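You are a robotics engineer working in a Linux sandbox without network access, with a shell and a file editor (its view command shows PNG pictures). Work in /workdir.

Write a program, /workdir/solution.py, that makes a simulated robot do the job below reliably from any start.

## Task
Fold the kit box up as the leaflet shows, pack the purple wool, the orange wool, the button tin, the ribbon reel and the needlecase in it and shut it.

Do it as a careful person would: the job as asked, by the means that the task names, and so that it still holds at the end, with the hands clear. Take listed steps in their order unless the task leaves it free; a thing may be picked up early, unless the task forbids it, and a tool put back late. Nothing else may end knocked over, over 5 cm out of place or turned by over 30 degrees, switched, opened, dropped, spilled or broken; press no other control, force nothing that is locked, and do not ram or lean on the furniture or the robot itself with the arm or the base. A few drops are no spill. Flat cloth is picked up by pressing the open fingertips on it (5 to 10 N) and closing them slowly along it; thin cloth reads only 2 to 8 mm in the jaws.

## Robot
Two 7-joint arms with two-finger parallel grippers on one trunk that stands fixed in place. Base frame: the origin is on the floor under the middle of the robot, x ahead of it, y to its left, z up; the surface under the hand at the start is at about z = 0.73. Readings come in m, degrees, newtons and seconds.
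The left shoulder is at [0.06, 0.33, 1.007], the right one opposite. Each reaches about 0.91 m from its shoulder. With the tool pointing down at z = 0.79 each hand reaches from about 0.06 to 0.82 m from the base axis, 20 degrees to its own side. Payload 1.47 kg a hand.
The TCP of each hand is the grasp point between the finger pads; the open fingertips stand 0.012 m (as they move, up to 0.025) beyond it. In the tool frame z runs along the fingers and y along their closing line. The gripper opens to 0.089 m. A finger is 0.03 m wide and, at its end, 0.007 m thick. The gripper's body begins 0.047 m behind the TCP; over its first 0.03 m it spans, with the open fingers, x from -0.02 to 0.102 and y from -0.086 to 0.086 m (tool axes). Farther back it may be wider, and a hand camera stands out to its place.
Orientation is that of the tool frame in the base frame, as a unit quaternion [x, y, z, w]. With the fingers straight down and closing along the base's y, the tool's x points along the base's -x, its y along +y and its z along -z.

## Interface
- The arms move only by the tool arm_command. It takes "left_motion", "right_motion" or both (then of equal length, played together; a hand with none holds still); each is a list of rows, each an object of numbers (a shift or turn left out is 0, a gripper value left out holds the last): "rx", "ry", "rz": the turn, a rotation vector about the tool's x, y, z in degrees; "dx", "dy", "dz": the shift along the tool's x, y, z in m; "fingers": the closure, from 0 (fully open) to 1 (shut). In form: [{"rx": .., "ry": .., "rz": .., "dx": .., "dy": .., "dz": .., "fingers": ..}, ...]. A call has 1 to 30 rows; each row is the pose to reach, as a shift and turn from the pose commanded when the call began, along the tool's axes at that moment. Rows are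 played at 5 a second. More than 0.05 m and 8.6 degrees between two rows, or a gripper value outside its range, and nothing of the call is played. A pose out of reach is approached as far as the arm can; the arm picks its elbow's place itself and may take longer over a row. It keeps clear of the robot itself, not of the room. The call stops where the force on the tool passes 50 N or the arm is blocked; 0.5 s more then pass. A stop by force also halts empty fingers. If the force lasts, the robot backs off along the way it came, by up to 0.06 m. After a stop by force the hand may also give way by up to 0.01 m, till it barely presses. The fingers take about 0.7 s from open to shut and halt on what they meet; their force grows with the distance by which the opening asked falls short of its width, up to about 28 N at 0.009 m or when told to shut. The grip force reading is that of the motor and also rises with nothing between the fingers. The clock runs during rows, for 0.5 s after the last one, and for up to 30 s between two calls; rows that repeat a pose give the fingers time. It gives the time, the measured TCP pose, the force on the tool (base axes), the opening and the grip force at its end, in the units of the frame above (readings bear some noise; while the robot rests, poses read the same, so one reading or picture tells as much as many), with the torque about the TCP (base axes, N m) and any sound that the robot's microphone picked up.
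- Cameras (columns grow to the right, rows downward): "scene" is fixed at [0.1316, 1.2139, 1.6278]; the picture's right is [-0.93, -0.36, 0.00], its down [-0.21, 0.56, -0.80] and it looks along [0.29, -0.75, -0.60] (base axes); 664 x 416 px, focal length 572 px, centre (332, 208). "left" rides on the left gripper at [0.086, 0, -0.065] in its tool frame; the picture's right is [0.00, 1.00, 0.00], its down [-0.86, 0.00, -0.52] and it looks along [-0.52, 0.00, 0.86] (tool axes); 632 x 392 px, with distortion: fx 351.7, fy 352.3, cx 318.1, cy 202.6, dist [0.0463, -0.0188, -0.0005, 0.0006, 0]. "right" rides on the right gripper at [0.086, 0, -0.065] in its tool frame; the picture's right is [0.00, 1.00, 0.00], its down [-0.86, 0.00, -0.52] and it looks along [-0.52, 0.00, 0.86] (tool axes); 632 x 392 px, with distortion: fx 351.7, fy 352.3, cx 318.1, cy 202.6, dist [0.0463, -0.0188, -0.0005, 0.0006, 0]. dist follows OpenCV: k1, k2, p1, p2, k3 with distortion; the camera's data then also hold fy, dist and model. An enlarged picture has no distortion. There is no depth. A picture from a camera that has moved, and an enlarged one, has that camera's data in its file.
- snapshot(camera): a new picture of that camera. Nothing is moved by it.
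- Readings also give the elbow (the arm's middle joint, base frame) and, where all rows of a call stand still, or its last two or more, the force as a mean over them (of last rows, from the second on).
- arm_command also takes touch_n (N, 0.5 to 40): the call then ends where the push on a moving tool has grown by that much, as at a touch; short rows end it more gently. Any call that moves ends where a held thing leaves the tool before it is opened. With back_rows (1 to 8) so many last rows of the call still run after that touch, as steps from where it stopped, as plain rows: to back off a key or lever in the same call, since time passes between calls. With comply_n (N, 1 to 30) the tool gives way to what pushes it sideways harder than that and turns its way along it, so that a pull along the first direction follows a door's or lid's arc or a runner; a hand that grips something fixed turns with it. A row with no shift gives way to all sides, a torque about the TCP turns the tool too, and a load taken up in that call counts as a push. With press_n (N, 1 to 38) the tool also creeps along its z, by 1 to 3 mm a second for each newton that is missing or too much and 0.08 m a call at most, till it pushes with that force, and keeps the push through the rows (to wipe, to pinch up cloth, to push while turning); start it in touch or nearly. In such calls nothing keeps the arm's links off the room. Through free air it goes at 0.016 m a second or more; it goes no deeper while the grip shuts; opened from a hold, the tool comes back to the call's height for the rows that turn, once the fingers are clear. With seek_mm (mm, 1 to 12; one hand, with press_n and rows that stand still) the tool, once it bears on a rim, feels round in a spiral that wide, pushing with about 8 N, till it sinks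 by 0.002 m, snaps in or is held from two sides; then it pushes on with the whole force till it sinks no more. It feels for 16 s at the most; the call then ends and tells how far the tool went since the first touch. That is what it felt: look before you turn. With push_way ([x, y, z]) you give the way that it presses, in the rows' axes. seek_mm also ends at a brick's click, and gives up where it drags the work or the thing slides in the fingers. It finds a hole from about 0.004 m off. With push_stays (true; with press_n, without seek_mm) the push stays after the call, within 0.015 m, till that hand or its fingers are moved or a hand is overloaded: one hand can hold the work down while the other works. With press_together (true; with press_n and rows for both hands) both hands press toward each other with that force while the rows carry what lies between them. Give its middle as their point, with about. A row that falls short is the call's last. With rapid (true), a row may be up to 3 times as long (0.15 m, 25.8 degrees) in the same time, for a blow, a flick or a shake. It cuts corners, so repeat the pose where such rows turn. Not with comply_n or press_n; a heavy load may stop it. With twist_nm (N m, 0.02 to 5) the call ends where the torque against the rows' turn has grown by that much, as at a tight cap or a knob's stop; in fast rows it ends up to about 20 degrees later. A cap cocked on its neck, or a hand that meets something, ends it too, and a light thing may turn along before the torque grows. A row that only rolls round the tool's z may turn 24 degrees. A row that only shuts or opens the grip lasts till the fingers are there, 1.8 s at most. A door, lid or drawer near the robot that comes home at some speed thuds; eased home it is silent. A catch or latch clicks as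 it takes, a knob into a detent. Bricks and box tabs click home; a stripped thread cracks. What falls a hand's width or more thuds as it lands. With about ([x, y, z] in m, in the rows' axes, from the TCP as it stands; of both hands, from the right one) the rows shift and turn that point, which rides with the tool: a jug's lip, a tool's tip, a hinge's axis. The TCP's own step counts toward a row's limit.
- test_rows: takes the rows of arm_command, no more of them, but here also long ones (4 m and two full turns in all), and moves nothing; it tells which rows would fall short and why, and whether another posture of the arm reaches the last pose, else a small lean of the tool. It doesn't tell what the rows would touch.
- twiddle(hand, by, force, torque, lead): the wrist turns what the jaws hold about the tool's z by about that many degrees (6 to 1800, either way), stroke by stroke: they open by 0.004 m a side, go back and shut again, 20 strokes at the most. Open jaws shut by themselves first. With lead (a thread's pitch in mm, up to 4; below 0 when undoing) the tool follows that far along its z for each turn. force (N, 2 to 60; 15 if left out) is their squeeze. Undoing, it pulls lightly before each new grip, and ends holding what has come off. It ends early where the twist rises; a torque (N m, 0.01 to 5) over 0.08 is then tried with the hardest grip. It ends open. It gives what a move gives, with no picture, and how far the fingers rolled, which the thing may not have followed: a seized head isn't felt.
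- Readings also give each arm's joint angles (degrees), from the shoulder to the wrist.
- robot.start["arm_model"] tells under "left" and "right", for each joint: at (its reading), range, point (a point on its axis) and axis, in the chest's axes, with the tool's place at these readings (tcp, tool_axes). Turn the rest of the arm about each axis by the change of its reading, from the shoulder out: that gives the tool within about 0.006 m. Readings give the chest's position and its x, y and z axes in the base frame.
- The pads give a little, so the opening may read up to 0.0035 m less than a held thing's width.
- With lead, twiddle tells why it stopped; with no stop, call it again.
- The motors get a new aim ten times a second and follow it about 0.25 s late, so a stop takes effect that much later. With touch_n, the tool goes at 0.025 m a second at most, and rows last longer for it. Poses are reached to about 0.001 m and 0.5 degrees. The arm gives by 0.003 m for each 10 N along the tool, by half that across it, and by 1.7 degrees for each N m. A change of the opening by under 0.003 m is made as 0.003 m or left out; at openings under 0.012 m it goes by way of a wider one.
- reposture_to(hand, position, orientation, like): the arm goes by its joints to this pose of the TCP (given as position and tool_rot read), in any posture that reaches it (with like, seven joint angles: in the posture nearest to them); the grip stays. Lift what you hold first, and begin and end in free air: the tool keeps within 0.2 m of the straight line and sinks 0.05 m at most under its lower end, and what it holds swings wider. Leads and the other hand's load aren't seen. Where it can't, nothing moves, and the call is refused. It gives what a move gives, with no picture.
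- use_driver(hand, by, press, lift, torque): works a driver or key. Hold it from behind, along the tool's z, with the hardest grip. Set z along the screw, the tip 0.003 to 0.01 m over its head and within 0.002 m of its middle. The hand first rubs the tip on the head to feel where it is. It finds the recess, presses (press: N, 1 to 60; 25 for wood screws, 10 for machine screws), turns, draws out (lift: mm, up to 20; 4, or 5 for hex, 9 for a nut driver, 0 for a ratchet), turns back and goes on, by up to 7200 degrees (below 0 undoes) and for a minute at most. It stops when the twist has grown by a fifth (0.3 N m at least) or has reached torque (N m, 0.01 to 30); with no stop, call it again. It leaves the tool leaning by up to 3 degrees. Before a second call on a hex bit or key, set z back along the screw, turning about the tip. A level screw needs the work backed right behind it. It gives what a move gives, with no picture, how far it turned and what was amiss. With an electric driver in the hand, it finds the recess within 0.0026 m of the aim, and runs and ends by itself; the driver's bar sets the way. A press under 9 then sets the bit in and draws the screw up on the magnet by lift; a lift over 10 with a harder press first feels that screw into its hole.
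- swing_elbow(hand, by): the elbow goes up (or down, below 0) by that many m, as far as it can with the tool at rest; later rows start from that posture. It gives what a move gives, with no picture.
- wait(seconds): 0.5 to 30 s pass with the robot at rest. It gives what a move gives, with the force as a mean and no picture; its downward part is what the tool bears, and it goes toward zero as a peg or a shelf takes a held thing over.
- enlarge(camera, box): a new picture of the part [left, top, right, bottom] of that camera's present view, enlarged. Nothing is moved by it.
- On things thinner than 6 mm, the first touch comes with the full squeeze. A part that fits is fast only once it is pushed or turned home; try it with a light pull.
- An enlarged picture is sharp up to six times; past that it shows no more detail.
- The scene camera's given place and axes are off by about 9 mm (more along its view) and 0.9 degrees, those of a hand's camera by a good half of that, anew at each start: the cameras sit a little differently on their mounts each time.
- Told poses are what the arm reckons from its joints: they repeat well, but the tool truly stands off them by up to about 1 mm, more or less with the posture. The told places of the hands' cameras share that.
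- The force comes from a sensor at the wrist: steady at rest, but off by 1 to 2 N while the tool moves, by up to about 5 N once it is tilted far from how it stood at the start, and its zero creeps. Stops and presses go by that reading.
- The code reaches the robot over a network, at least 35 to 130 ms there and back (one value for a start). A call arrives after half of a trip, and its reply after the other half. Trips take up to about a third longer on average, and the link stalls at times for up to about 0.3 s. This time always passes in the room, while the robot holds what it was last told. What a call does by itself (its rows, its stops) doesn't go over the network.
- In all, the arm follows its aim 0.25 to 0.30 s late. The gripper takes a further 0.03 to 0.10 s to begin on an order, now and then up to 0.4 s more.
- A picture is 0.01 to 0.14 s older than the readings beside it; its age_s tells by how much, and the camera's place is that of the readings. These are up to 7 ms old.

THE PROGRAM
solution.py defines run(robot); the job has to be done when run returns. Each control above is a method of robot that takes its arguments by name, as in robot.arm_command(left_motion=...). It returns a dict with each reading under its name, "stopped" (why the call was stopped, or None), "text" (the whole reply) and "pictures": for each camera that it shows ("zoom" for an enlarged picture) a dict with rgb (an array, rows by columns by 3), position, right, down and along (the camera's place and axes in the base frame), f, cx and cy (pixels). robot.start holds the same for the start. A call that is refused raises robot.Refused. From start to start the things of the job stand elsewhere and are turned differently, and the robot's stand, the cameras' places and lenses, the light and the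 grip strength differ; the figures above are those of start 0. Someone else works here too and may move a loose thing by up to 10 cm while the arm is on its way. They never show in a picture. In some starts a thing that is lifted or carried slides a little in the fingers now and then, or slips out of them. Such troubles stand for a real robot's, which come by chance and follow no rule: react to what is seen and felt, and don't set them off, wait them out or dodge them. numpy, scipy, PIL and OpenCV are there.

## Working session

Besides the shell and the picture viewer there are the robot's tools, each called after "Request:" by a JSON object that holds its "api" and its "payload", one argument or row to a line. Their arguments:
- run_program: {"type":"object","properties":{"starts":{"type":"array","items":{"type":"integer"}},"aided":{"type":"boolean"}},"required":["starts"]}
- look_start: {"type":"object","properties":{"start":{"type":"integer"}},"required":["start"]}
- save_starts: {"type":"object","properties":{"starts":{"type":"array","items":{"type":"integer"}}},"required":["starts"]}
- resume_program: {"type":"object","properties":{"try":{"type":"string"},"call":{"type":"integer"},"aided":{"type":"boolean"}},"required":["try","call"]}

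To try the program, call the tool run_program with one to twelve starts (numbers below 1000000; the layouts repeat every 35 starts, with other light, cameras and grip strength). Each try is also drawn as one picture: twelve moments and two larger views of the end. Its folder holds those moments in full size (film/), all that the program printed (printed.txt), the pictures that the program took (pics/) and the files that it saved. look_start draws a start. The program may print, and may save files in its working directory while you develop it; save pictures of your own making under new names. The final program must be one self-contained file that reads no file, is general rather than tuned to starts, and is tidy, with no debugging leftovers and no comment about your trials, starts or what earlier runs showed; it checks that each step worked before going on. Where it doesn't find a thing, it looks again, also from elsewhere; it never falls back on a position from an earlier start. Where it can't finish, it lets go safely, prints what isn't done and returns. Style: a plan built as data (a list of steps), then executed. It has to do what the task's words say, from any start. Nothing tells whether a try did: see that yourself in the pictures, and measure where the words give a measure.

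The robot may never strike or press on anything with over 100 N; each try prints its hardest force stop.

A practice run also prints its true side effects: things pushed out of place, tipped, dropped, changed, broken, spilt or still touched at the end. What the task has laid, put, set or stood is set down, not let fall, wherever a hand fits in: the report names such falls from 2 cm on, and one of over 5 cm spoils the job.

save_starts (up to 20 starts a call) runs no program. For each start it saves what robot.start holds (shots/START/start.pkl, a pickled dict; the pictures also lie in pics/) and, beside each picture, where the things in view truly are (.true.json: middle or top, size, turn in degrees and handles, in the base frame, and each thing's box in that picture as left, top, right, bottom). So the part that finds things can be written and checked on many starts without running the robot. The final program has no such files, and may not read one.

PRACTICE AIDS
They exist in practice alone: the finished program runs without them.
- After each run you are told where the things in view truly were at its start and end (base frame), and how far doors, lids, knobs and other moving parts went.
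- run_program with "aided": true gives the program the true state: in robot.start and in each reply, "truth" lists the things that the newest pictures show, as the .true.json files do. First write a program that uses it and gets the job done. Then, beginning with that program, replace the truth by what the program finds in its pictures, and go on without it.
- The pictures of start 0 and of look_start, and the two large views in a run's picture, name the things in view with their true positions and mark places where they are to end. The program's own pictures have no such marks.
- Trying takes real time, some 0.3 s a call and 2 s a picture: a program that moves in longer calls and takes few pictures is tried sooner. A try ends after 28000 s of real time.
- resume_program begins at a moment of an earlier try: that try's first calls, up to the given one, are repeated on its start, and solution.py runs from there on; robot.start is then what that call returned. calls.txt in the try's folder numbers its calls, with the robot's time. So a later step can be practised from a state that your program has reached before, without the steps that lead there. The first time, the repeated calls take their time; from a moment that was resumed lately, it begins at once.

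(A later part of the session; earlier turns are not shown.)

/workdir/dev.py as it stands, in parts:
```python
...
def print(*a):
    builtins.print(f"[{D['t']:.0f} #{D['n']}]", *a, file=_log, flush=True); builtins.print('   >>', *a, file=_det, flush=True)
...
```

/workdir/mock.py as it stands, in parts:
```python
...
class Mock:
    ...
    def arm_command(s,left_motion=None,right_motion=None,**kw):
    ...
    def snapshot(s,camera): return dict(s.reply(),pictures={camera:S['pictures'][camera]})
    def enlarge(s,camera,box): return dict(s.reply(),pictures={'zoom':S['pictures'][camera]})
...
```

```bash
cd /workdir && cat src/1_model.py src/2_vision.py
```

```text
"""Folds the kit box, packs the five things into it and shuts it.

Lengths are in mm and angles in degrees.  The box frame has its origin on the table under the
middle of the box's base; u runs along the front wall, v from the front wall to the lid, z up.
"""
import re
from collections import namedtuple
from contextlib import suppress

import cv2
import numpy as np
from scipy.optimize import least_squares
from scipy.spatial.transform import Rotation

TABLE = 730.0
CARD = 3.0
HANDS = ('left', 'right')
SHOULDER = {'left': np.array([60.0, 330.0, 1007.0]), 'right': np.array([60.0, -330.0, 1007.0])}
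UP = np.array([0.0, 0.0, 1.0])


class Trouble(Exception):
    """A step did not work out."""


def vec(*values):
    return np.array(values, float)


def sin(angle):
    return np.sin(np.radians(angle))


def cos(angle):
    return np.cos(np.radians(angle))


def bearing(d):
    return float(np.degrees(np.arctan2(d[1], d[0])))


def wrap(angle, span=360.0):
    return (angle + span / 2) % span - span / 2


def spin(angle):
    return Rotation.from_euler('z', angle, degrees=True)


class Frame:
    """A place and a heading on the table."""

    def __init__(self, x, y, yaw):
        self.origin, self.yaw, self.rot = vec(x, y, TABLE), float(yaw), spin(yaw)

    def out(self, local):
        return self.origin + self.rot.apply(np.array(local, float))

    def into(self, world):
        return self.rot.inv().apply(world - self.origin)

    def near(self, other, reach, turn):
        return np.linalg.norm(self.origin - other.origin) < reach and abs(wrap(self.yaw - other.yaw)) < turn


# ---------------------------------------------------------------- the box and the things

def both_sides(half):
    return half + [(-u, v) for u, v in half[::-1]]


# name: (parent, point on the crease, way out from the crease, outline on the flat blank)
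PANELS = {
    'base': (None, (0, 0), (0, 0), both_sides([(96.5, -76.5), (96.5, 76.5)])),
    'front': ('base', (0, -76.5), (0, -1), both_sides([(98, -76.5), (98, -125.7)])),
    'top': ('front', (0, -125.7), (0, -1), both_sides([(93.3, -125.7), (93.3, -132.4)])),
    'inner': ('top', (0, -132.4), (0, -1), both_sides(
        [(93.3, -132.4), (91, -179.4), (70.5, -179.4), (69.5, -182.6), (36.5, -182.6)])),
    'back': ('base', (0, 76.5), (0, 1), both_sides([(98, 76.5), (98, 125.6)])),
    'lid': ('back', (0, 125.6), (0, 1), both_sides([(92, 125.6), (92, 268.7)])),
    'flap': ('lid', (0, 268.7), (0, 1), both_sides([(86.5, 268.7), (75.5, 307.5)])),
}
SIDE = [(96.5, -73.3), (145, -73.3), (145, 73.3), (96.5, 73.3)]
WING = [(92, 130.5), (100, 132.4), (107, 137.4), (116, 147.4), (124, 159.4), (132.7, 175.4), (132.7, 244.8),
        (92, 260.8)]
EAR = {1: [(99.5, 73.3), (143.3, 73.3), (143.3, 108.7), (133, 129.2), (99.5, 129.2)],
       -1: [(99.5, -73.3), (143.3, -73.3), (143.3, -112), (133, -133.2), (99.5, -133.2)]}
for _side in (1, -1):
    PANELS['side', _side] = ('base', (96.5 * _side, 0), (_side, 0), np.multiply(SIDE, (_side, 1)))
    PANELS['wing', _side] = ('lid', (92 * _side, 222), (_side, 0), np.multiply(WING, (_side, 1)))
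    for _end in (1, -1):
        PANELS['ear', _side, _end] = (('side', _side), (120 * _side, 73.3 * _end), (0, _end),
                                      np.multiply(EAR[_end], (_side, 1)))


def layout(frame, folds):
    """For each panel the matrix that takes its points on the flat blank to the room, creases standing at folds."""
    places = {'base': np.column_stack([frame.rot.as_matrix(), frame.origin])}
    for name, (parent, crease, (a, b), _) in PANELS.items():
        if parent:
            angle, pivot = folds.get(name, 0.0), vec(*crease, CARD / 2)
            cross = np.array([[0, 0, -a], [0, 0, -b], [a, b, 0]], float)
            turn = np.eye(3) + sin(angle) * cross + (1 - cos(angle)) * cross @ cross
            places[name] = places[parent] @ np.block([[turn, (pivot - turn @ pivot)[:, None]], [vec(0, 0, 0, 1)]])
    return places


def put(place, points):
    return points @ place[:, :3].T + place[:, 3]


def face(name, height):
    corners = np.array(PANELS[name][3], float)
    return np.column_stack([corners, np.full(len(corners), height)])


def solid(name):
    return np.vstack([face(name, 0), face(name, CARD)])


# name: (length, width, height, height of what is seen from above, hue, least strength of colour, area seen)
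THINGS = {
    'purple wool': (62, 42, 18, 11, 52, 0.45, 1650),
    'orange wool': (62, 42, 18, 11, -57, 0.7, 1650),
    'button tin': (47, 47, 18, 18, None, None, None),
    'ribbon reel': (50, 50, 17, 17, 180, 0.16, 1500),
    'needlecase': (80, 22, 16, 9, 0, 0.35, 1800),
}


def footprint(name, place):
    """Points that fill a thing's outline on the table."""
    length, width = THINGS[name][:2]
    a, b = np.meshgrid(np.linspace(-1, 1, 13), np.linspace(-1, 1, 9))
    if length == width:
        a, b = a * np.sqrt(1 - b * b / 2), b * np.sqrt(1 - a * a / 2)
    return place.out(np.column_stack([a.ravel() * length / 2, b.ravel() * width / 2, 0 * a.ravel()]))


# ---------------------------------------------------------------- seeing

class Shot:
    """A hand camera's picture without distortion; mount is that camera's shift and turn off its told place."""

    def __init__(self, picture, mount):
        self.lens = np.array([[picture['f'], 0, picture['cx']],
                              [0, picture.get('fy', picture['f']), picture['cy']], [0, 0, 1]], float)
        rgb = np.asarray(picture['rgb'], np.float32)
        self.rgb = cv2.undistort(rgb, self.lens, np.array(picture.get('dist', [0] * 5), float))
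        self.position = np.array(picture['position']) * 1000
        self.axes = np.array([picture['right'], picture['down'], picture['along']], float).T
        self.mount = mount
        grey = self.rgb.mean(2)
        bright = np.pad(np.uint8(grey > 0.4 * np.median(grey)), 9)
        self.lit = np.float32(cv2.erode(cv2.dilate(bright, np.ones((9, 9))), np.ones((11, 11)))[9:-9, 9:-9])
        self.light = np.log(grey + 6)
        logs = np.log(self.rgb + 6)
        self.warmth = logs[..., 0] - logs[..., 2]
        self.cardness = self.warmth + 0.3 * self.light
        tint = logs[..., [0, 2]] - logs[..., 1:2]
        self.tint = tint - np.median(tint[self.lit > 0], 0)

    def project(self, points):
        axes = self.axes @ Rotation.from_rotvec(self.mount[3:], degrees=True).as_matrix()
        seen = (points - self.position - self.axes @ self.mount[:3]) @ axes @ self.lens.T
        return seen[..., :2] / np.maximum(seen[..., 2:], 1.0)


def sample(image, pixels):
    pixels = pixels.astype(np.float32)
    return cv2.remap(image, pixels[..., 0], pixels[..., 1], cv2.INTER_LINEAR)


def grid(middle, half, pitch, height):
    """Points of a level square; columns run along x and rows along y."""
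    steps = np.arange(-half, half + pitch / 2, pitch)
    x, y = np.meshgrid(middle[0] + steps, middle[1] + steps)
    return np.stack([x, y, np.full_like(x, TABLE + height)], -1)


def paint(shape, outlines):
    mask = np.zeros(shape, np.uint8)
    for corners in outlines:
        cv2.fillConvexPoly(mask, cv2.convexHull(np.int32(np.clip(corners, -2e4, 2e4) * 16)), 1, shift=4)
    return mask


def silhouette(shot, places):
    """For each panel: its points that lie on the box's outline in the picture, and the outline's normals there."""
    mask = paint(np.multiply(shot.lit.shape, 4),
                 [shot.project(put(places[name], solid(name))) * 4 + 1.5 for name in PANELS])
    for name in PANELS:
        points, normals = [], []
        for corners in (face(name, 0), face(name, CARD)):
            pixels = shot.project(put(places[name], corners))
            for a, b, run in zip(corners, np.roll(corners, -1, 0), np.roll(pixels, -1, 0) - pixels):
                count = int(np.linalg.norm(b - a) / 5)
                if count >= 2 and np.linalg.norm(run) > 4:
                    points += [np.linspace(a, b, count + 2)[1:-1]] * 2
                    normals += [np.tile(vec(run[1], -run[0]) * side / np.linalg.norm(run), (count, 1))
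                                for side in (1, -1)]
        if points:
            points, normals = np.vstack(points), np.vstack(normals)
            pixels = shot.project(put(places[name], points))
            covered = sample(mask, (pixels[:, None] + normals[:, None] * vec(-1, 0.6, 2, 4, 7)[:, None]) * 4 + 1.5)
            keep = (covered[:, 0] > 0) & ~covered[:, 1:].any(1)
            if keep.any():
                yield name, points[keep], pixels[keep], normals[keep]


def edges(shot, pixels, normals, reach):
    """Seeks the step from card to table along each normal; gives where it is and how high."""
    steps = np.arange(-reach - 2, reach + 2.1, 0.5)
    line = pixels[:, None] + normals[:, None] * steps[:, None]
    across = normals[:, None, ::-1] * (1, -1)
    profile = sum(sample(shot.cardness, line + k * across) for k in (-2, -1, 0, 1, 2)) / 5
    drop = cv2.filter2D(profile, -1, vec(1, 2, 2, 1.5, 0, -1.5, -2, -2, -1)[None] / 6.5)
    lit = cv2.erode(sample(shot.lit, line), np.ones((1, 9))) > 0.99
    best = np.argmax((drop * lit * (1 - 0.4 * (steps / reach) ** 2))[:, 4:-4], 1) + 4
    before, peak, after = (drop[np.arange(len(best)), best + k] for k in (-1, 0, 1))
    nudge = np.clip((after - before) / np.maximum(2 * (2 * peak - before - after), 1e-6), -1, 1)
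    return pixels + normals * (steps[best] + 0.5 * nudge)[:, None], peak * lit[np.arange(len(best)), best]


def fit(shots, frame, folds, loose=None, mounts=(), reaches=(12, 6, 3, 3)):
    """Fits the box's place to its outline in the pictures, and with it the creases in loose (name: how
    uncertain) and the given camera mounts.  Gives the place, the folds, and how much of the outline agrees
    and how much is in view."""
    loose = loose or {}
    first = 3 + len(loose)
    values = np.concatenate([frame.origin[:2], [frame.yaw], [folds.get(name, 0.0) for name in loose], *mounts])
    expected = np.concatenate([values[:first], np.zeros(6 * len(mounts))])
    spread = np.concatenate([[10, 10, 4], list(loose.values()), np.tile([4, 4, 4, 0.4, 0.4, 0.4], len(mounts))])

    def adopt(values):
        for k, mount in enumerate(mounts):
            mount[:] = values[first + 6 * k:first + 6 * k + 6]
        return Frame(*values[:3]), {**folds, **dict(zip(loose, values[3:first]))}

    def misses(values):
        places = layout(*adopt(values))
        return np.concatenate([(values - expected) / spread] + [
            ((shot.project(put(places[name], points)) - found) * normals).sum(1)
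            for shot, name, points, found, normals in matches])

    for reach in reaches:
        matches, visible = [], 0
        for shot in shots:
            parts = [(name, points, *edges(shot, pixels, normals, reach), normals)
                     for name, points, pixels, normals in silhouette(shot, layout(*adopt(values)))]
            for name, points, found, height, normals in parts:
                good = height > 0.09
                visible += np.count_nonzero(height)
                matches.append((shot, name, points[good], found[good], normals[good]))
        values = least_squares(misses, values, loss='cauchy', f_scale=reach / 5, max_nfev=15).x
    return *adopt(values), 5 * int((np.abs(misses(values)[len(values):]) < 1.2).sum()), 5 * visible


def likeliest_fold(shot, frame, folds, name, angles=range(-45, 130, 3)):
    """The angle of one crease at which the box's outline meets most edges in the picture."""
    def score(angle):
        parts = silhouette(shot, layout(frame, {**folds, name: angle}))
        heights = [edges(shot, pixels, normals, 3)[1] for _, _, pixels, normals in parts]
        return sum(np.where(h == 0, 0, np.clip(h - 0.1, -0.1, 0.1)).sum() for h in heights)
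    return float(max(angles, key=score))


def search(shot, frame, folds, reach, turns):
    """The place within reach of frame, turned by one of turns, where the box's outline fits best."""
    pitch, half, ways = 4, 400, ((1, 0), (0, 1))
    pixels = shot.project(grid(frame.origin, half + reach, pitch, 0))
    seen = cv2.erode(np.uint8(sample(shot.lit, pixels) > 0.99), np.ones((3, 3)))
    warmth = sample(cv2.blur(shot.warmth, (3, 3)), pixels)
    slopes = [np.clip(cv2.Sobel(warmth, cv2.CV_32F, *way) / 4, -0.12, 0.12) * seen for way in ways]
    eye = shot.position - frame.origin
    best = (-np.inf, frame)
    for turn in turns:
        places = layout(Frame(*frame.origin[:2], frame.yaw + turn), folds)
        solids = [put(places[name], solid(name)) - frame.origin for name in PANELS]
        cast = [eye + (points - eye) * eye[2] / np.maximum(eye[2] - points[:, 2:], 20) for points in solids]
        mask = paint((2 * half // pitch + 1,) * 2, [(points[:, :2] + half) / pitch for points in cast])
        mask = cv2.GaussianBlur(mask.astype(np.float32), (0, 0), 1.0)
        score = sum(cv2.matchTemplate(slope, cv2.Sobel(mask, cv2.CV_32F, *way), cv2.TM_CCORR)
                    for slope, way in zip(slopes, ways))
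        _, top, _, at = cv2.minMaxLoc(score)
        if top > best[0]:
            best = (top, Frame(*(frame.origin[:2] + vec(*at) * pitch - reach), frame.yaw + turn))
    return best[1]


def find_label(shot, points, pitch):
    """The tin's label: a pale disc with print on it, paler than the rim round it."""
    pixels = shot.project(points)
    light = cv2.GaussianBlur(sample(shot.light, pixels), (0, 0), 0.7 / pitch)
    seen = sample(shot.lit, pixels)

    def ring(image, radius):
        return np.array([cv2.warpAffine(image, np.array([[1, 0, -radius * cos(a) / pitch],
                                                         [0, 1, -radius * sin(a) / pitch]]), image.shape[::-1])
                         for a in range(0, 360, 20)])

    def over_label(image):
        return cv2.blur(image, (int(26 / pitch) | 1,) * 2)

    step = ring(light, 18) - np.minimum(ring(light, 22), ring(light, 25))
    score = np.percentile(step, 20, axis=0) + 0.2 * step.mean(0)
    printed = np.sqrt(np.maximum(over_label(light * light) - over_label(light) ** 2, 0))
    colour = np.linalg.norm(over_label(sample(shot.tint, pixels)), axis=2)
    score *= (ring(seen, 26).min(0) > 0.99) & (colour < 0.3) & (printed > 0.009)
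    _, top, _, (column, row) = cv2.minMaxLoc(score)
    if top < 0.28:
        return None
    peak = (score > 0.75 * top) & (np.linalg.norm(points - points[row, column], axis=2) < 6)
    return Frame(*points[peak].mean(0)[:2], 0)


def find_thing(shot, name, middle, half, floor=0.0):
    """Where a thing lies, if the picture shows it whole within half of middle; the heading is its long way."""
    length, width, _, level, hue, strength, area = THINGS[name]
    pitch = 1.0 if half < 200 else 1.5
    points = grid(middle, half, pitch, floor + level)
    if hue is None:
        return find_label(shot, points, pitch)
    pixels = shot.project(points)
    tint = sample(cv2.blur(shot.tint, (3, 3)), pixels)
    hues = np.degrees(np.arctan2(tint[..., 1], tint[..., 0]))
    mask = np.uint8((np.abs(wrap(hues - hue)) < (40 if hue == 180 else 22)) & (np.linalg.norm(tint, axis=2) > strength))
    mask = cv2.morphologyEx(mask, cv2.MORPH_CLOSE, np.ones((3, 3)))
    blobs = cv2.findContours(mask, cv2.RETR_EXTERNAL, cv2.CHAIN_APPROX_NONE)[0]
    mask = cv2.morphologyEx(cv2.drawContours(mask, blobs, -1, 1, -1), cv2.MORPH_OPEN, np.ones((5, 5)))
    blobs = [cv2.convexHull(blob) for blob in cv2.findContours(mask, cv2.RETR_EXTERNAL, cv2.CHAIN_APPROX_NONE)[0]]
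    blobs = [blob for blob in blobs if 0.6 < cv2.contourArea(blob) * pitch ** 2 / area < 1.8]
    if not blobs:
        return None
    blob = max(blobs, key=cv2.contourArea)
    rim = pixels[blob[:, 0, 1], blob[:, 0, 0]]
    if rim.min() < 3 or (rim > np.subtract(shot.lit.shape[::-1], 4)).any() or blob.min() < 1 \
            or blob.max() > len(mask) - 2:
        return None
    (column, row), (along, across), heading = cv2.minAreaRect(blob)
    if 'wool' in name:
        inside = cv2.erode(paint(mask.shape, [blob[:, 0]]), np.ones((7, 7))) > 0
        light = sample(shot.light, pixels)
        dx, dy = (cv2.Sobel(light, cv2.CV_32F, *way)[inside] for way in ((1, 0), (0, 1)))
        along, across = (np.abs(dx * cos(a) + dy * sin(a)).mean() for a in (heading, heading + 90))
    x, y = points[0, 0, :2] + vec(column, row) * pitch
    return Frame(x, y, 0 if length == width else heading if along > across else heading + 90)


def bare_table(shot, spots, radius):
    """For each spot, whether the picture shows nothing but table within radius of it."""
    disc = np.array([(r * cos(a), r * sin(a), 0) for r in (radius, radius / 2) for a in range(0, 360, 20)])
    pixels = shot.project(spots[:, None] + disc)
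    plain = np.linalg.norm(sample(cv2.blur(shot.tint, (7, 7)), pixels), axis=2) < 0.17
    return (plain & (sample(shot.lit, pixels) > 0.99)).all(1)
```

```bash
cd /workdir && sed -n 20,140p runs/135_start40958/calls.txt | tr '\n' ';'; echo; ls runs/135_start40958/pics | head -60 | tr '\n' ' '
```

```text
20 31.9 s arm_command;21 31.9 s snapshot;22 35.0 s reposture_to;23 36.0 s arm_command;24 38.1 s arm_command;25 38.1 s snapshot;26 40.9 s reposture_to;27 44.8 s arm_command;28 46.4 s arm_command;29 49.2 s reposture_to;30 50.9 s arm_command;31 52.5 s arm_command;32 58.1 s arm_command;33 59.6 s arm_command;34 61.2 s arm_command;35 65.3 s reposture_to;36 66.7 s arm_command;37 68.4 s arm_command;38 71.0 s reposture_to;39 72.4 s arm_command;40 72.5 s snapshot;41 75.2 s arm_command;42 78.0 s reposture_to;43 79.0 s arm_command;44 79.1 s snapshot;45 81.3 s reposture_to;46 82.3 s arm_command;47 82.3 s snapshot;48 85.4 s reposture_to;49 86.5 s arm_command;50 86.5 s snapshot;51 88.7 s reposture_to;52 89.7 s arm_command;53 91.9 s reposture_to;54 92.9 s arm_command;55 93.0 s snapshot;56 95.7 s reposture_to;57 96.7 s arm_command;58 96.8 s snapshot;59 99.0 s arm_command;60 99.1 s snapshot;61 102.4 s reposture_to;62 103.4 s arm_command;63 103.5 s snapshot;64 105.7 s arm_command;65 108.0 s reposture_to;66 109.9 s arm_command;67 111.7 s arm_command;68 113.0 s arm_command;69 114.6 s arm_command;70 116.2 s arm_command;71 117.5 s arm_command;72 118.5 s arm_command;73 120.3 s arm_command;74 122.1 s arm_command;75 124.5 s arm_command;76 125.6 s arm_command;77 125.6 s snapshot;78 128.1 s arm_command;79 129.6 s arm_command;80 131.2 s arm_command;81 133.0 s arm_command;82 139.8 s arm_command;83 142.7 s arm_command;84 146.1 s arm_command;85 151.9 s arm_command;86 153.7 s arm_command;87 155.4 s arm_command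;88 157.2 s arm_command;89 158.2 s arm_command;90 160.0 s arm_command;91 160.1 s snapshot;92 164.1 s arm_command;93 165.6 s arm_command;94 167.2 s arm_command;95 169.1 s arm_command;96 169.9 s arm_command;97 171.7 s arm_command;98 179.2 s arm_command;99 182.2 s arm_command;100 186.4 s arm_command;101 192.2 s arm_command;102 194.7 s arm_command;103 196.0 s arm_command;104 198.5 s arm_command;105 198.6 s snapshot;106 201.7 s arm_command;107 203.2 s arm_command;108 204.9 s arm_command;109 207.7 s arm_command;110 209.6 s arm_command;111 212.0 s arm_command;112 213.8 s arm_command;113 213.9 s snapshot;114 217.2 s reposture_to;115 219.6 s arm_command;116 221.8 s arm_command;117 227.6 s arm_command;118 230.1 s arm_command;119 231.5 s arm_command;120 234.5 s reposture_to;121 236.6 s arm_command;122 236.6 s snapshot;123 241.5 s reposture_to;124 243.3 s arm_command;125 245.6 s arm_command;126 251.4 s arm_command;127 253.8 s arm_command;128 255.3 s arm_command;129 259.0 s reposture_to;130 261.3 s arm_command;131 261.4 s snapshot;132 265.0 s reposture_to;133 266.9 s arm_command;134 268.3 s arm_command;135 269.9 s arm_command;136 271.8 s arm_command;137 276.4 s arm_command;138 278.6 s arm_command;139 280.4 s arm_command;140 281.5 s arm_command;
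000_left.json 000_left.png 000_right.json 000_right.png 000_scene.json 000_scene.png 006_left.json 006_left.png 009_left.json 009_left.png 012_left.json 012_left.png 015_left.json 015_left.png 019_left.json 019_left.png 025_right.json 025_right.png 030_left.json 030_left.png 051_left.json 051_left.png 056_right.json 056_right.png 059_right.json 059_right.png 063_right.json 063_right.png 069_left.json 069_left.png 072_left.json 072_left.png 075_left.json 075_left.png 078_left.json 078_left.png 096_left.json 096_left.png 114_left.json 114_left.png 131_left.json 131_left.png 140_right.json 140_right.png 152_right.json 152_right.png 163_right.json 163_right.png 178_right.json 178_right.png 212_left.json 212_left.png 222_left.json 222_left.png 232_left.json 232_left.png 245_left.json 245_left.png 252_left.json 252_left.png 
```

```bash
cd /workdir && cat build.py; cp solution.py final_135.py; cp -r src src_135; ls runs/135_start40958/film | head -20
```

```text
"""build.py final | build.py [truebox] [truefolds] [until=..] [from=RUN:step]"""
import sys,glob,pickle,base64,py_compile
src=''.join(open(f).read() for f in sorted(glob.glob('/workdir/src/[1-9]*.py')))
A=sys.argv[1:]; kv=dict(a.split('=',1) for a in A if '=' in a)
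if 'final' not in A:
    state=None
    if 'from' in kv:
        run,what,*alias=kv['from'].split(':'); d=glob.glob(f'/workdir/runs/{run}*'); assert len(d)==1,d
        s=[s for s in pickle.load(open(d[0]+'/states.pkl','rb')) if what in s['what']][0]
        if alias: s['what']=alias[0]
        state=base64.b64encode(pickle.dumps(s)).decode(); print('resume',d[0].split('/')[-1],'call',s['n'],s['what'])
    src+=open('/workdir/dev.py').read().replace('__file__','_logged.__code__.co_filename')+f"TRUE_BOX={'truebox' in A}; TRUE_FOLDS={'truefolds' in A}; UNTIL={kv.get('until')!r}\nSTATE={state!r}\n"
if 'exp' in kv: src+=open('/workdir/'+kv['exp']).read()
open('/workdir/solution.py','w').write(src); py_compile.compile('/workdir/solution.py',doraise=True)
00_0s.png
01_41s.png
02_65s.png
03_106s.png
04_152s.png
05_192s.png
06_270s.png
07_335s.png
08_465s.png
09_641s.png
10_713s.png
11_830s.png
```

View /workdir/runs/135_start40958/film/04_152s.png

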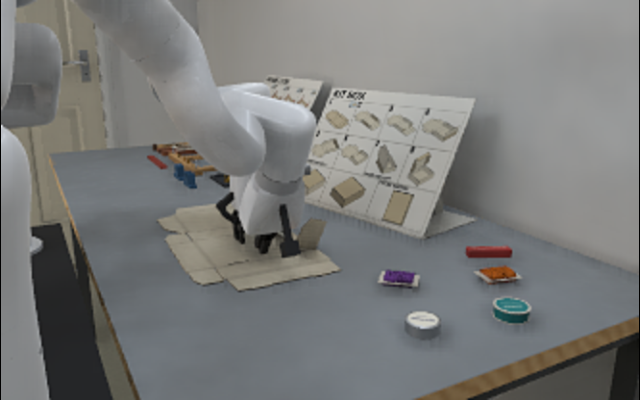

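```bash
cd /workdir && cat > solution.py <<'EOF'
import numpy as np
from PIL import Image
def run(robot):
    s = robot.start
    print(s.get('text'))
    r = robot.enlarge(camera='scene', box=[230, 130, 430, 255])
    print(r['text'][:300])
    robot.snapshot(camera='scene'); robot.snapshot(camera='left'); robot.snapshot(camera='right')
EOF
```

```text
(no output)
```

Request:
{"api": "resume_program", "payload": {
  "try": "135_start40958",
  "call": 85
}}

```text
start 40958: the program ran to its end; ended at 152 s after 4 calls; force stops 1, the hardest at 50 N; side effects: kit box is still touched; kit box right side is still touched; picture: runs/136_start40958/film.png
truly, at the start (base frame, m): kit box middle [0.447, 0.132, 0.731], turned 24.0 degrees; purple wool middle [0.614, -0.101, 0.739], turned 137.0 degrees; kit box inside top [0.446, 0.134, 0.733], turned 24.0 degrees; orange wool middle [0.764, -0.165, 0.739], turned -13.0 degrees; button tin middle [0.55, -0.238, 0.739], turned 137.0 degrees; ribbon reel middle [0.687, -0.264, 0.738], turned 145.0 degrees; needlecase middle [0.83, -0.079, 0.738], turned 155.0 degrees; kit box right side middle [0.558, 0.181, 0.731], turned to 0.0 degrees (shut 90.0, open 0.0); kit box right back ear middle [0.517, 0.273, 0.731], turned to 0.0 degrees (shut 90.0, open 0.0); kit box right front ear middle [0.599, 0.087, 0.731], turned to -0.0 degrees (shut 90.0, open 0.0); kit box back wall middle [0.406, 0.225, 0.731], turned to -0.0 degrees (shut 90.0, open 0.0); leaflet middle [0.824, 0.271, 0.863], turned -77.0 degrees; kit box right lid wing middle [0.468, 0.36, 0.731], turned to 0.0 degrees (shut 90.0, open 0.0); kit box front wall middle [0.488, 0.039, 0.731], turned to -0.0 degrees (shut 90.0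, open 0.0); kit box wall top middle [0.499, 0.014, 0.731], turned to -0.0 degrees (shut 90.0, open 0.0); kit box lid middle [0.368, 0.313, 0.731], turned to 0.0 degrees (shut 90.0, open 0.0)
truly, at the end (base frame, m): kit box middle [0.475, 0.17, 0.731], turned -2.0 degrees; purple wool middle [0.614, -0.101, 0.739], turned 137.0 degrees; kit box inside top [0.475, 0.172, 0.733], turned -2.0 degrees; orange wool middle [0.764, -0.165, 0.739], turned -13.0 degrees; button tin middle [0.55, -0.238, 0.739], turned 137.0 degrees; ribbon reel middle [0.687, -0.264, 0.738], turned 145.0 degrees; needlecase middle [0.83, -0.079, 0.738], turned 155.0 degrees; kit box right side middle [0.548, 0.168, 0.739], turned to 161.5 degrees (shut 90.0, open 0.0); kit box front wall middle [0.471, 0.069, 0.732], turned to 0.1 degrees (shut 90.0, open 0.0); kit box right back ear middle [0.559, 0.246, 0.765], turned to -78.9 degrees (shut 90.0, open 0.0); kit box back wall middle [0.478, 0.271, 0.731], turned to 0.1 degrees (shut 90.0, open 0.0); kit box wall top middle [0.47, 0.041, 0.732], turned to -0.1 degrees (shut 90.0, open 0.0); kit box right front ear middle [0.554, 0.089, 0.766], turned to -78.8 degrees (shut 90.0, open 0.0); kit box inner wall middle [0.469, 0.014, 0.732], turned to 0.1 degrees (shut 90.0, open 0.0); kit box left front ear middle [0.35, 0.072, 0.732], turned to 0.0 degrees (shut 90.0, open 0.0); kit box left side middle [0.353, 0.174, 0.732], turned to 0.2 degrees (shut 90.0, open 0.0)
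truly, parts that move: kit box right side turns from 90 (shut) to 0 (open) degrees: 0 at the start, 0 to 161.5 on the way, 161.5 at the end; kit box right back ear turns from 90 (shut) to 0 (open) degrees: 0 at the start, -78.9 to 0 on the way, -78.9 at the end; kit box right front ear turns from 90 (shut) to 0 (open) degrees: -0 at the start, -78.9 to -0 on the way, -78.8 at the end; kit box back wall turns from 90 (shut) to 0 (open) degrees: -0 at the start, -0 to 0.1 on the way, 0.1 at the end; kit box right lid wing turns from 90 (shut) to 0 (open) degrees: 0 at the start, 0 to 0 on the way, 0 at the end; kit box front wall turns from 90 (shut) to 0 (open) degrees: -0 at the start, -0 to 0.1 on the way, 0.1 at the end; kit box wall top turns from 90 (shut) to 0 (open) degrees: -0 at the start, -0.1 to -0 on the way, -0.1 at the end; kit box lid turns from 90 (shut) to 0 (open) degrees: 0 at the start, 0 to 0 on the way, 0 at the end
time_s: 151.9
left_position: [0.5031, 0.1962, 0.7496]
left_tool_rot: [0.72, 0.694, 0.02, 0.023]
left_contact_force: [15.5, 0.2, 27.5]
left_mean force: [13.47, -0.58, 24.28]
left_moment: [-0.05, -0.75, -0.07]
left_opening: 0.0863
left_finger_force: 19.2
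left_joint angles: [-98.8, -44.7, 116.7, 128.2, 62.4, 43.5, 62.7]
left_elbow: [0.141, 0.1167, 1.1989]
right_position: [0.4727, 0.1175, 0.7608]
right_tool_rot: [-0.67, 0.693, 0.183, 0.193]
right_contact_force: [-2.5, -1.9, 34.9]
right_mean force: [-2.26, -1.86, 34.78]
right_still pressing with: 35
right_moment: [0.04, 0.04, 0.01]
right_opening: 0.0
right_finger_force: 21.6
right_joint angles: [79.5, 44.5, -41.7, 107.8, 87.0, 44.1, 73.2]
right_elbow: [0.137, -0.1071, 1.188]
left joints allow a turn about the tool's z of: [270.0, 0.0]
chest position: [-0.0006, -0.0002, 1.0069]
chest axes: [[1.0, 0.0, 0.0007], [0.0, 1.0, 0.0003], [-0.0007, -0.0003, 1.0]]
stops so far: 1, the hardest at 50 N
3.32 times; it has an f, cx and cy of its own
```

```bash
cd /workdir && cat > solution.py <<'EOF'
def run(robot):
    print(robot.start.get('stopped'))
    print('\n'.join(l for l in robot.start['text'].split('\n') if l.startswith(('right_pos', 'right_con', 'stop', 'time', 'left_pos'))))
EOF
```

```text
(no output)
```

Request:
{"api": "resume_program", "payload": {
  "try": "135_start40958",
  "call": 68
}}

```text
start 40958: the program ran to its end; ended at 113 s after 0 calls; force stops 1, the hardest at 50 N; side effects: kit box is still touched; picture: runs/137_start40958/film.png
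truly, at the start (base frame, m): kit box middle [0.447, 0.132, 0.731], turned 24.0 degrees; purple wool middle [0.614, -0.101, 0.739], turned 137.0 degrees; kit box inside top [0.446, 0.134, 0.733], turned 24.0 degrees; orange wool middle [0.764, -0.165, 0.739], turned -13.0 degrees; button tin middle [0.55, -0.238, 0.739], turned 137.0 degrees; ribbon reel middle [0.687, -0.264, 0.738], turned 145.0 degrees; needlecase middle [0.83, -0.079, 0.738], turned 155.0 degrees; kit box right side middle [0.558, 0.181, 0.731], turned to 0.0 degrees (shut 90.0, open 0.0); kit box right back ear middle [0.517, 0.273, 0.731], turned to 0.0 degrees (shut 90.0, open 0.0); kit box right front ear middle [0.599, 0.087, 0.731], turned to -0.0 degrees (shut 90.0, open 0.0); kit box back wall middle [0.406, 0.225, 0.731], turned to -0.0 degrees (shut 90.0, open 0.0); leaflet middle [0.824, 0.271, 0.863], turned -77.0 degrees; kit box right lid wing middle [0.468, 0.36, 0.731], turned to 0.0 degrees (shut 90.0, open 0.0); kit box front wall middle [0.488, 0.039, 0.731], turned to -0.0 degrees (shut 90.0, open 0.0); kit box wall top middle [0.499, 0.014, 0.731], turned to -0.0 degrees (shut 90.0, open 0.0); kit box lid middle [0.368, 0.313, 0.731], turned to 0.0 degrees (shut 90.0, open 0.0)
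truly, at the end (base frame, m): kit box middle [0.475, 0.168, 0.731], turned -2.0 degrees; purple wool middle [0.614, -0.101, 0.739], turned 137.0 degrees; kit box inside top [0.475, 0.17, 0.733], turned -2.0 degrees; orange wool middle [0.764, -0.165, 0.739], turned -13.0 degrees; button tin middle [0.55, -0.238, 0.739], turned 137.0 degrees; ribbon reel middle [0.687, -0.264, 0.738], turned 145.0 degrees; needlecase middle [0.83, -0.079, 0.738], turned 155.0 degrees; kit box front wall middle [0.471, 0.067, 0.732], turned to 0.1 degrees (shut 90.0, open 0.0); kit box wall top middle [0.47, 0.039, 0.732], turned to -0.1 degrees (shut 90.0, open 0.0); kit box inner wall middle [0.469, 0.012, 0.732], turned to 0.1 degrees (shut 90.0, open 0.0); kit box right front ear middle [0.592, 0.062, 0.732], turned to 0.0 degrees (shut 90.0, open 0.0); kit box left front ear middle [0.35, 0.07, 0.732], turned to 0.0 degrees (shut 90.0, open 0.0); kit box right side middle [0.596, 0.164, 0.732], turned to 0.0 degrees (shut 90.0, open 0.0); kit box left side middle [0.354, 0.173, 0.732], turned to 0.2 degrees (shut 90.0, open 0.0); kit box back wall middle [0.479, 0.27, 0.731], turned to 0.0 degrees (shut 90.0, open 0.0); kit box right back ear middle [0.599, 0.265, 0.732], turned to 0.0 degrees (shut 90.0, open 0.0)
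truly, parts that move: kit box right side turns from 90 (shut) to 0 (open) degrees: 0 at the start, 0 to 0 on the way, 0 at the end; kit box right back ear turns from 90 (shut) to 0 (open) degrees: 0 at the start, -0.1 to 0 on the way, 0 at the end; kit box right front ear turns from 90 (shut) to 0 (open) degrees: -0 at the start, -0 to -0 on the way, 0 at the end; kit box back wall turns from 90 (shut) to 0 (open) degrees: -0 at the start, -0 to -0 on the way, 0 at the end; kit box right lid wing turns from 90 (shut) to 0 (open) degrees: 0 at the start, 0 to 0 on the way, 0 at the end; kit box front wall turns from 90 (shut) to 0 (open) degrees: -0 at the start, -0 to 0.1 on the way, 0.1 at the end; kit box wall top turns from 90 (shut) to 0 (open) degrees: -0 at the start, -0.1 to -0 on the way, -0.1 at the end; kit box lid turns from 90 (shut) to 0 (open) degrees: 0 at the start, 0 to 0 on the way, 0 at the end
stopped in row 4 (right hand): the force on the tool passed its limit at 50 N (the readings are from after the stop); the commanded pose is now the measured one
time_s: 113.0
left_position: [0.4774, 0.2514, 0.9642]
right_position: [0.4737, 0.1158, 0.7614]
right_contact_force: [-0.7, -0.5, 2.5]
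stops so far: 1, the hardest at 50 N
stopped in row 4 (right hand): the force on the tool passed its limit at 50 N (the readings are from after the stop); the commanded pose is now the measured one
```

```bash
cd /workdir && cat > solution.py <<'EOF'
import numpy as np
from scipy.spatial.transform import Rotation
def show(t, r):
    print(t, r.get('stopped'), r['right_position'], r['right_contact_force'], r['right_opening'], r['right_finger_force'], r['right_joint angles'])
def run(robot):
    r = robot.start; show('start', r)
    d = Rotation.from_quat(r['right_tool_rot']).inv().apply([0, 0, -0.001])
    for k in range(9):
        r = robot.arm_command(right_motion=[dict(dx=d[0], dy=d[1], dz=d[2])]); show(k, r)
EOF
```

```text
(no output)
```

Request:
{"api": "resume_program", "payload": {
  "try": "135_start40958",
  "call": 67
}}

```text
start 40958: the program ran to its end; ended at 119 s after 9 calls; force stops 0; side effects: kit box is still touched; picture: runs/138_start40958/film.png
truly, at the start (base frame, m): kit box middle [0.447, 0.132, 0.731], turned 24.0 degrees; purple wool middle [0.614, -0.101, 0.739], turned 137.0 degrees; kit box inside top [0.446, 0.134, 0.733], turned 24.0 degrees; orange wool middle [0.764, -0.165, 0.739], turned -13.0 degrees; button tin middle [0.55, -0.238, 0.739], turned 137.0 degrees; ribbon reel middle [0.687, -0.264, 0.738], turned 145.0 degrees; needlecase middle [0.83, -0.079, 0.738], turned 155.0 degrees; kit box right side middle [0.558, 0.181, 0.731], turned to 0.0 degrees (shut 90.0, open 0.0); kit box right back ear middle [0.517, 0.273, 0.731], turned to 0.0 degrees (shut 90.0, open 0.0); kit box right front ear middle [0.599, 0.087, 0.731], turned to -0.0 degrees (shut 90.0, open 0.0); kit box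 back wall middle [0.406, 0.225, 0.731], turned to -0.0 degrees (shut 90.0, open 0.0); leaflet middle [0.824, 0.271, 0.863], turned -77.0 degrees; kit box right lid wing middle [0.468, 0.36, 0.731], turned to 0.0 degrees (shut 90.0, open 0.0); kit box front wall middle [0.488, 0.039, 0.731], turned to -0.0 degrees (shut 90.0, open 0.0); kit box wall top middle [0.499, 0.014, 0.731], turned to -0.0 degrees (shut 90.0, open 0.0); kit box lid middle [0.368, 0.313, 0.731], turned to 0.0 degrees (shut 90.0, open 0.0)
truly, at the end (base frame, m): kit box middle [0.474, 0.168, 0.731], turned -2.0 degrees; purple wool middle [0.614, -0.101, 0.739], turned 137.0 degrees; kit box inside top [0.474, 0.17, 0.733], turned -2.0 degrees; orange wool middle [0.764, -0.165, 0.739], turned -13.0 degrees; button tin middle [0.55, -0.238, 0.739], turned 137.0 degrees; ribbon reel middle [0.687, -0.264, 0.738], turned 145.0 degrees; needlecase middle [0.83, -0.079, 0.738], turned 155.0 degrees; kit box front wall middle [0.47, 0.067, 0.731], turned to 0.0 degrees (shut 90.0, open 0.0); kit box wall top middle [0.469, 0.039, 0.732], turned to -0.1 degrees (shut 90.0, open 0.0); kit box inner wall middle [0.468, 0.011, 0.732], turned to 0.1 degrees (shut 90.0, open 0.0); kit box right front ear middle [0.591, 0.061, 0.731], turned to 0.0 degrees (shut 90.0, open 0.0); kit box left front ear middle [0.349, 0.07, 0.732], turned to 0.0 degrees (shut 90.0, open 0.0); kit box right side middle [0.595, 0.163, 0.731], turned to 0.0 degrees (shut 90.0, open 0.0); kit box left side middle [0.353, 0.172, 0.732], turned to 0.2 degrees (shut 90.0, open 0.0); kit box back wall middle [0.478, 0.269, 0.731], turned to 0.0 degrees (shut 90.0, open 0.0); kit box right back ear middle [0.599, 0.264, 0.731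], turned to 0.0 degrees (shut 90.0, open 0.0)
truly, parts that move: kit box right side turns from 90 (shut) to 0 (open) degrees: 0 at the start, 0 to 0 on the way, 0 at the end; kit box right back ear turns from 90 (shut) to 0 (open) degrees: 0 at the start, -0.1 to 0 on the way, 0 at the end; kit box right front ear turns from 90 (shut) to 0 (open) degrees: -0 at the start, -0 to -0 on the way, 0 at the end; kit box back wall turns from 90 (shut) to 0 (open) degrees: -0 at the start, -0 to -0 on the way, 0 at the end; kit box right lid wing turns from 90 (shut) to 0 (open) degrees: 0 at the start, 0 to 0 on the way, 0 at the end; kit box front wall turns from 90 (shut) to 0 (open) degrees: -0 at the start, -0 to -0 on the way, 0 at the end; kit box wall top turns from 90 (shut) to 0 (open) degrees: -0 at the start, -0.1 to -0 on the way, -0.1 at the end; kit box lid turns from 90 (shut) to 0 (open) degrees: 0 at the start, 0 to 0 on the way, 0 at the end
start None [0.4717, 0.1149, 0.7613] [-1.3, -1.1, 4.1] 0.0 21.8 [80.6, 44.7, -43.1, 108.2, 86.5, 44.8, 73.9]
0 None [0.472, 0.115, 0.7612] [-2.3, -1.7, 6.3] 0.0 22.1 [80.5, 44.8, -43.0, 108.1, 86.5, 44.8, 73.9]
1 None [0.4725, 0.1153, 0.7613] [-2.8, -1.8, 7.5] 0.0 21.7 [80.5, 44.8, -43.0, 108.0, 86.5, 44.9, 73.9]
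2 None [0.4725, 0.1153, 0.7612] [-2.0, -1.7, 8.7] 0.0 21.7 [80.5, 44.8, -42.9, 108.1, 86.8, 44.7, 73.6]
3 None [0.4726, 0.1154, 0.7611] [-3.8, -3.7, 11.2] 0.0 21.7 [80.5, 44.8, -42.9, 108.0, 86.6, 44.8, 73.9]
4 None [0.4726, 0.1154, 0.7611] [-3.4, -2.7, 12.3] 0.0 22.3 [80.4, 44.8, -42.9, 108.1, 86.8, 44.7, 73.6]
5 None [0.4726, 0.1154, 0.7611] [-4.2, -3.3, 13.9] 0.0 21.5 [80.4, 44.8, -42.8, 108.1, 86.8, 44.7, 73.6]
6 None [0.4726, 0.1154, 0.761] [-5.0, -3.9, 15.7] 0.0 21.9 [80.4, 44.8, -42.8, 108.0, 86.8, 44.7, 73.6]
7 None [0.4726, 0.1154, 0.761] [-5.7, -4.5, 17.7] 0.0 22.0 [80.3, 44.8, -42.8, 108.0, 86.8, 44.7, 73.6]
8 None [0.4727, 0.1154, 0.761] [-6.7, -5.0, 19.5] 0.0 22.4 [80.3, 44.8, -42.8, 108.0, 86.8, 44.7, 73.5]
```

```bash
cd /workdir && python3 build.py final && cmp solution.py runs/135_start35031/solution.py && echo same && python3 -c "
print([42000+595*k+l for k,l in enumerate([0,3,4,5,6,7,9,10,11,12,14,15])])"; ls runs | sed 's/.*start//' | sort -n | uniq | tail -3
```

```text
same
[42000, 42598, 43194, 43790, 44386, 44982, 45579, 46175, 46771, 47367, 47964, 48560]
40384
40958
41558
```

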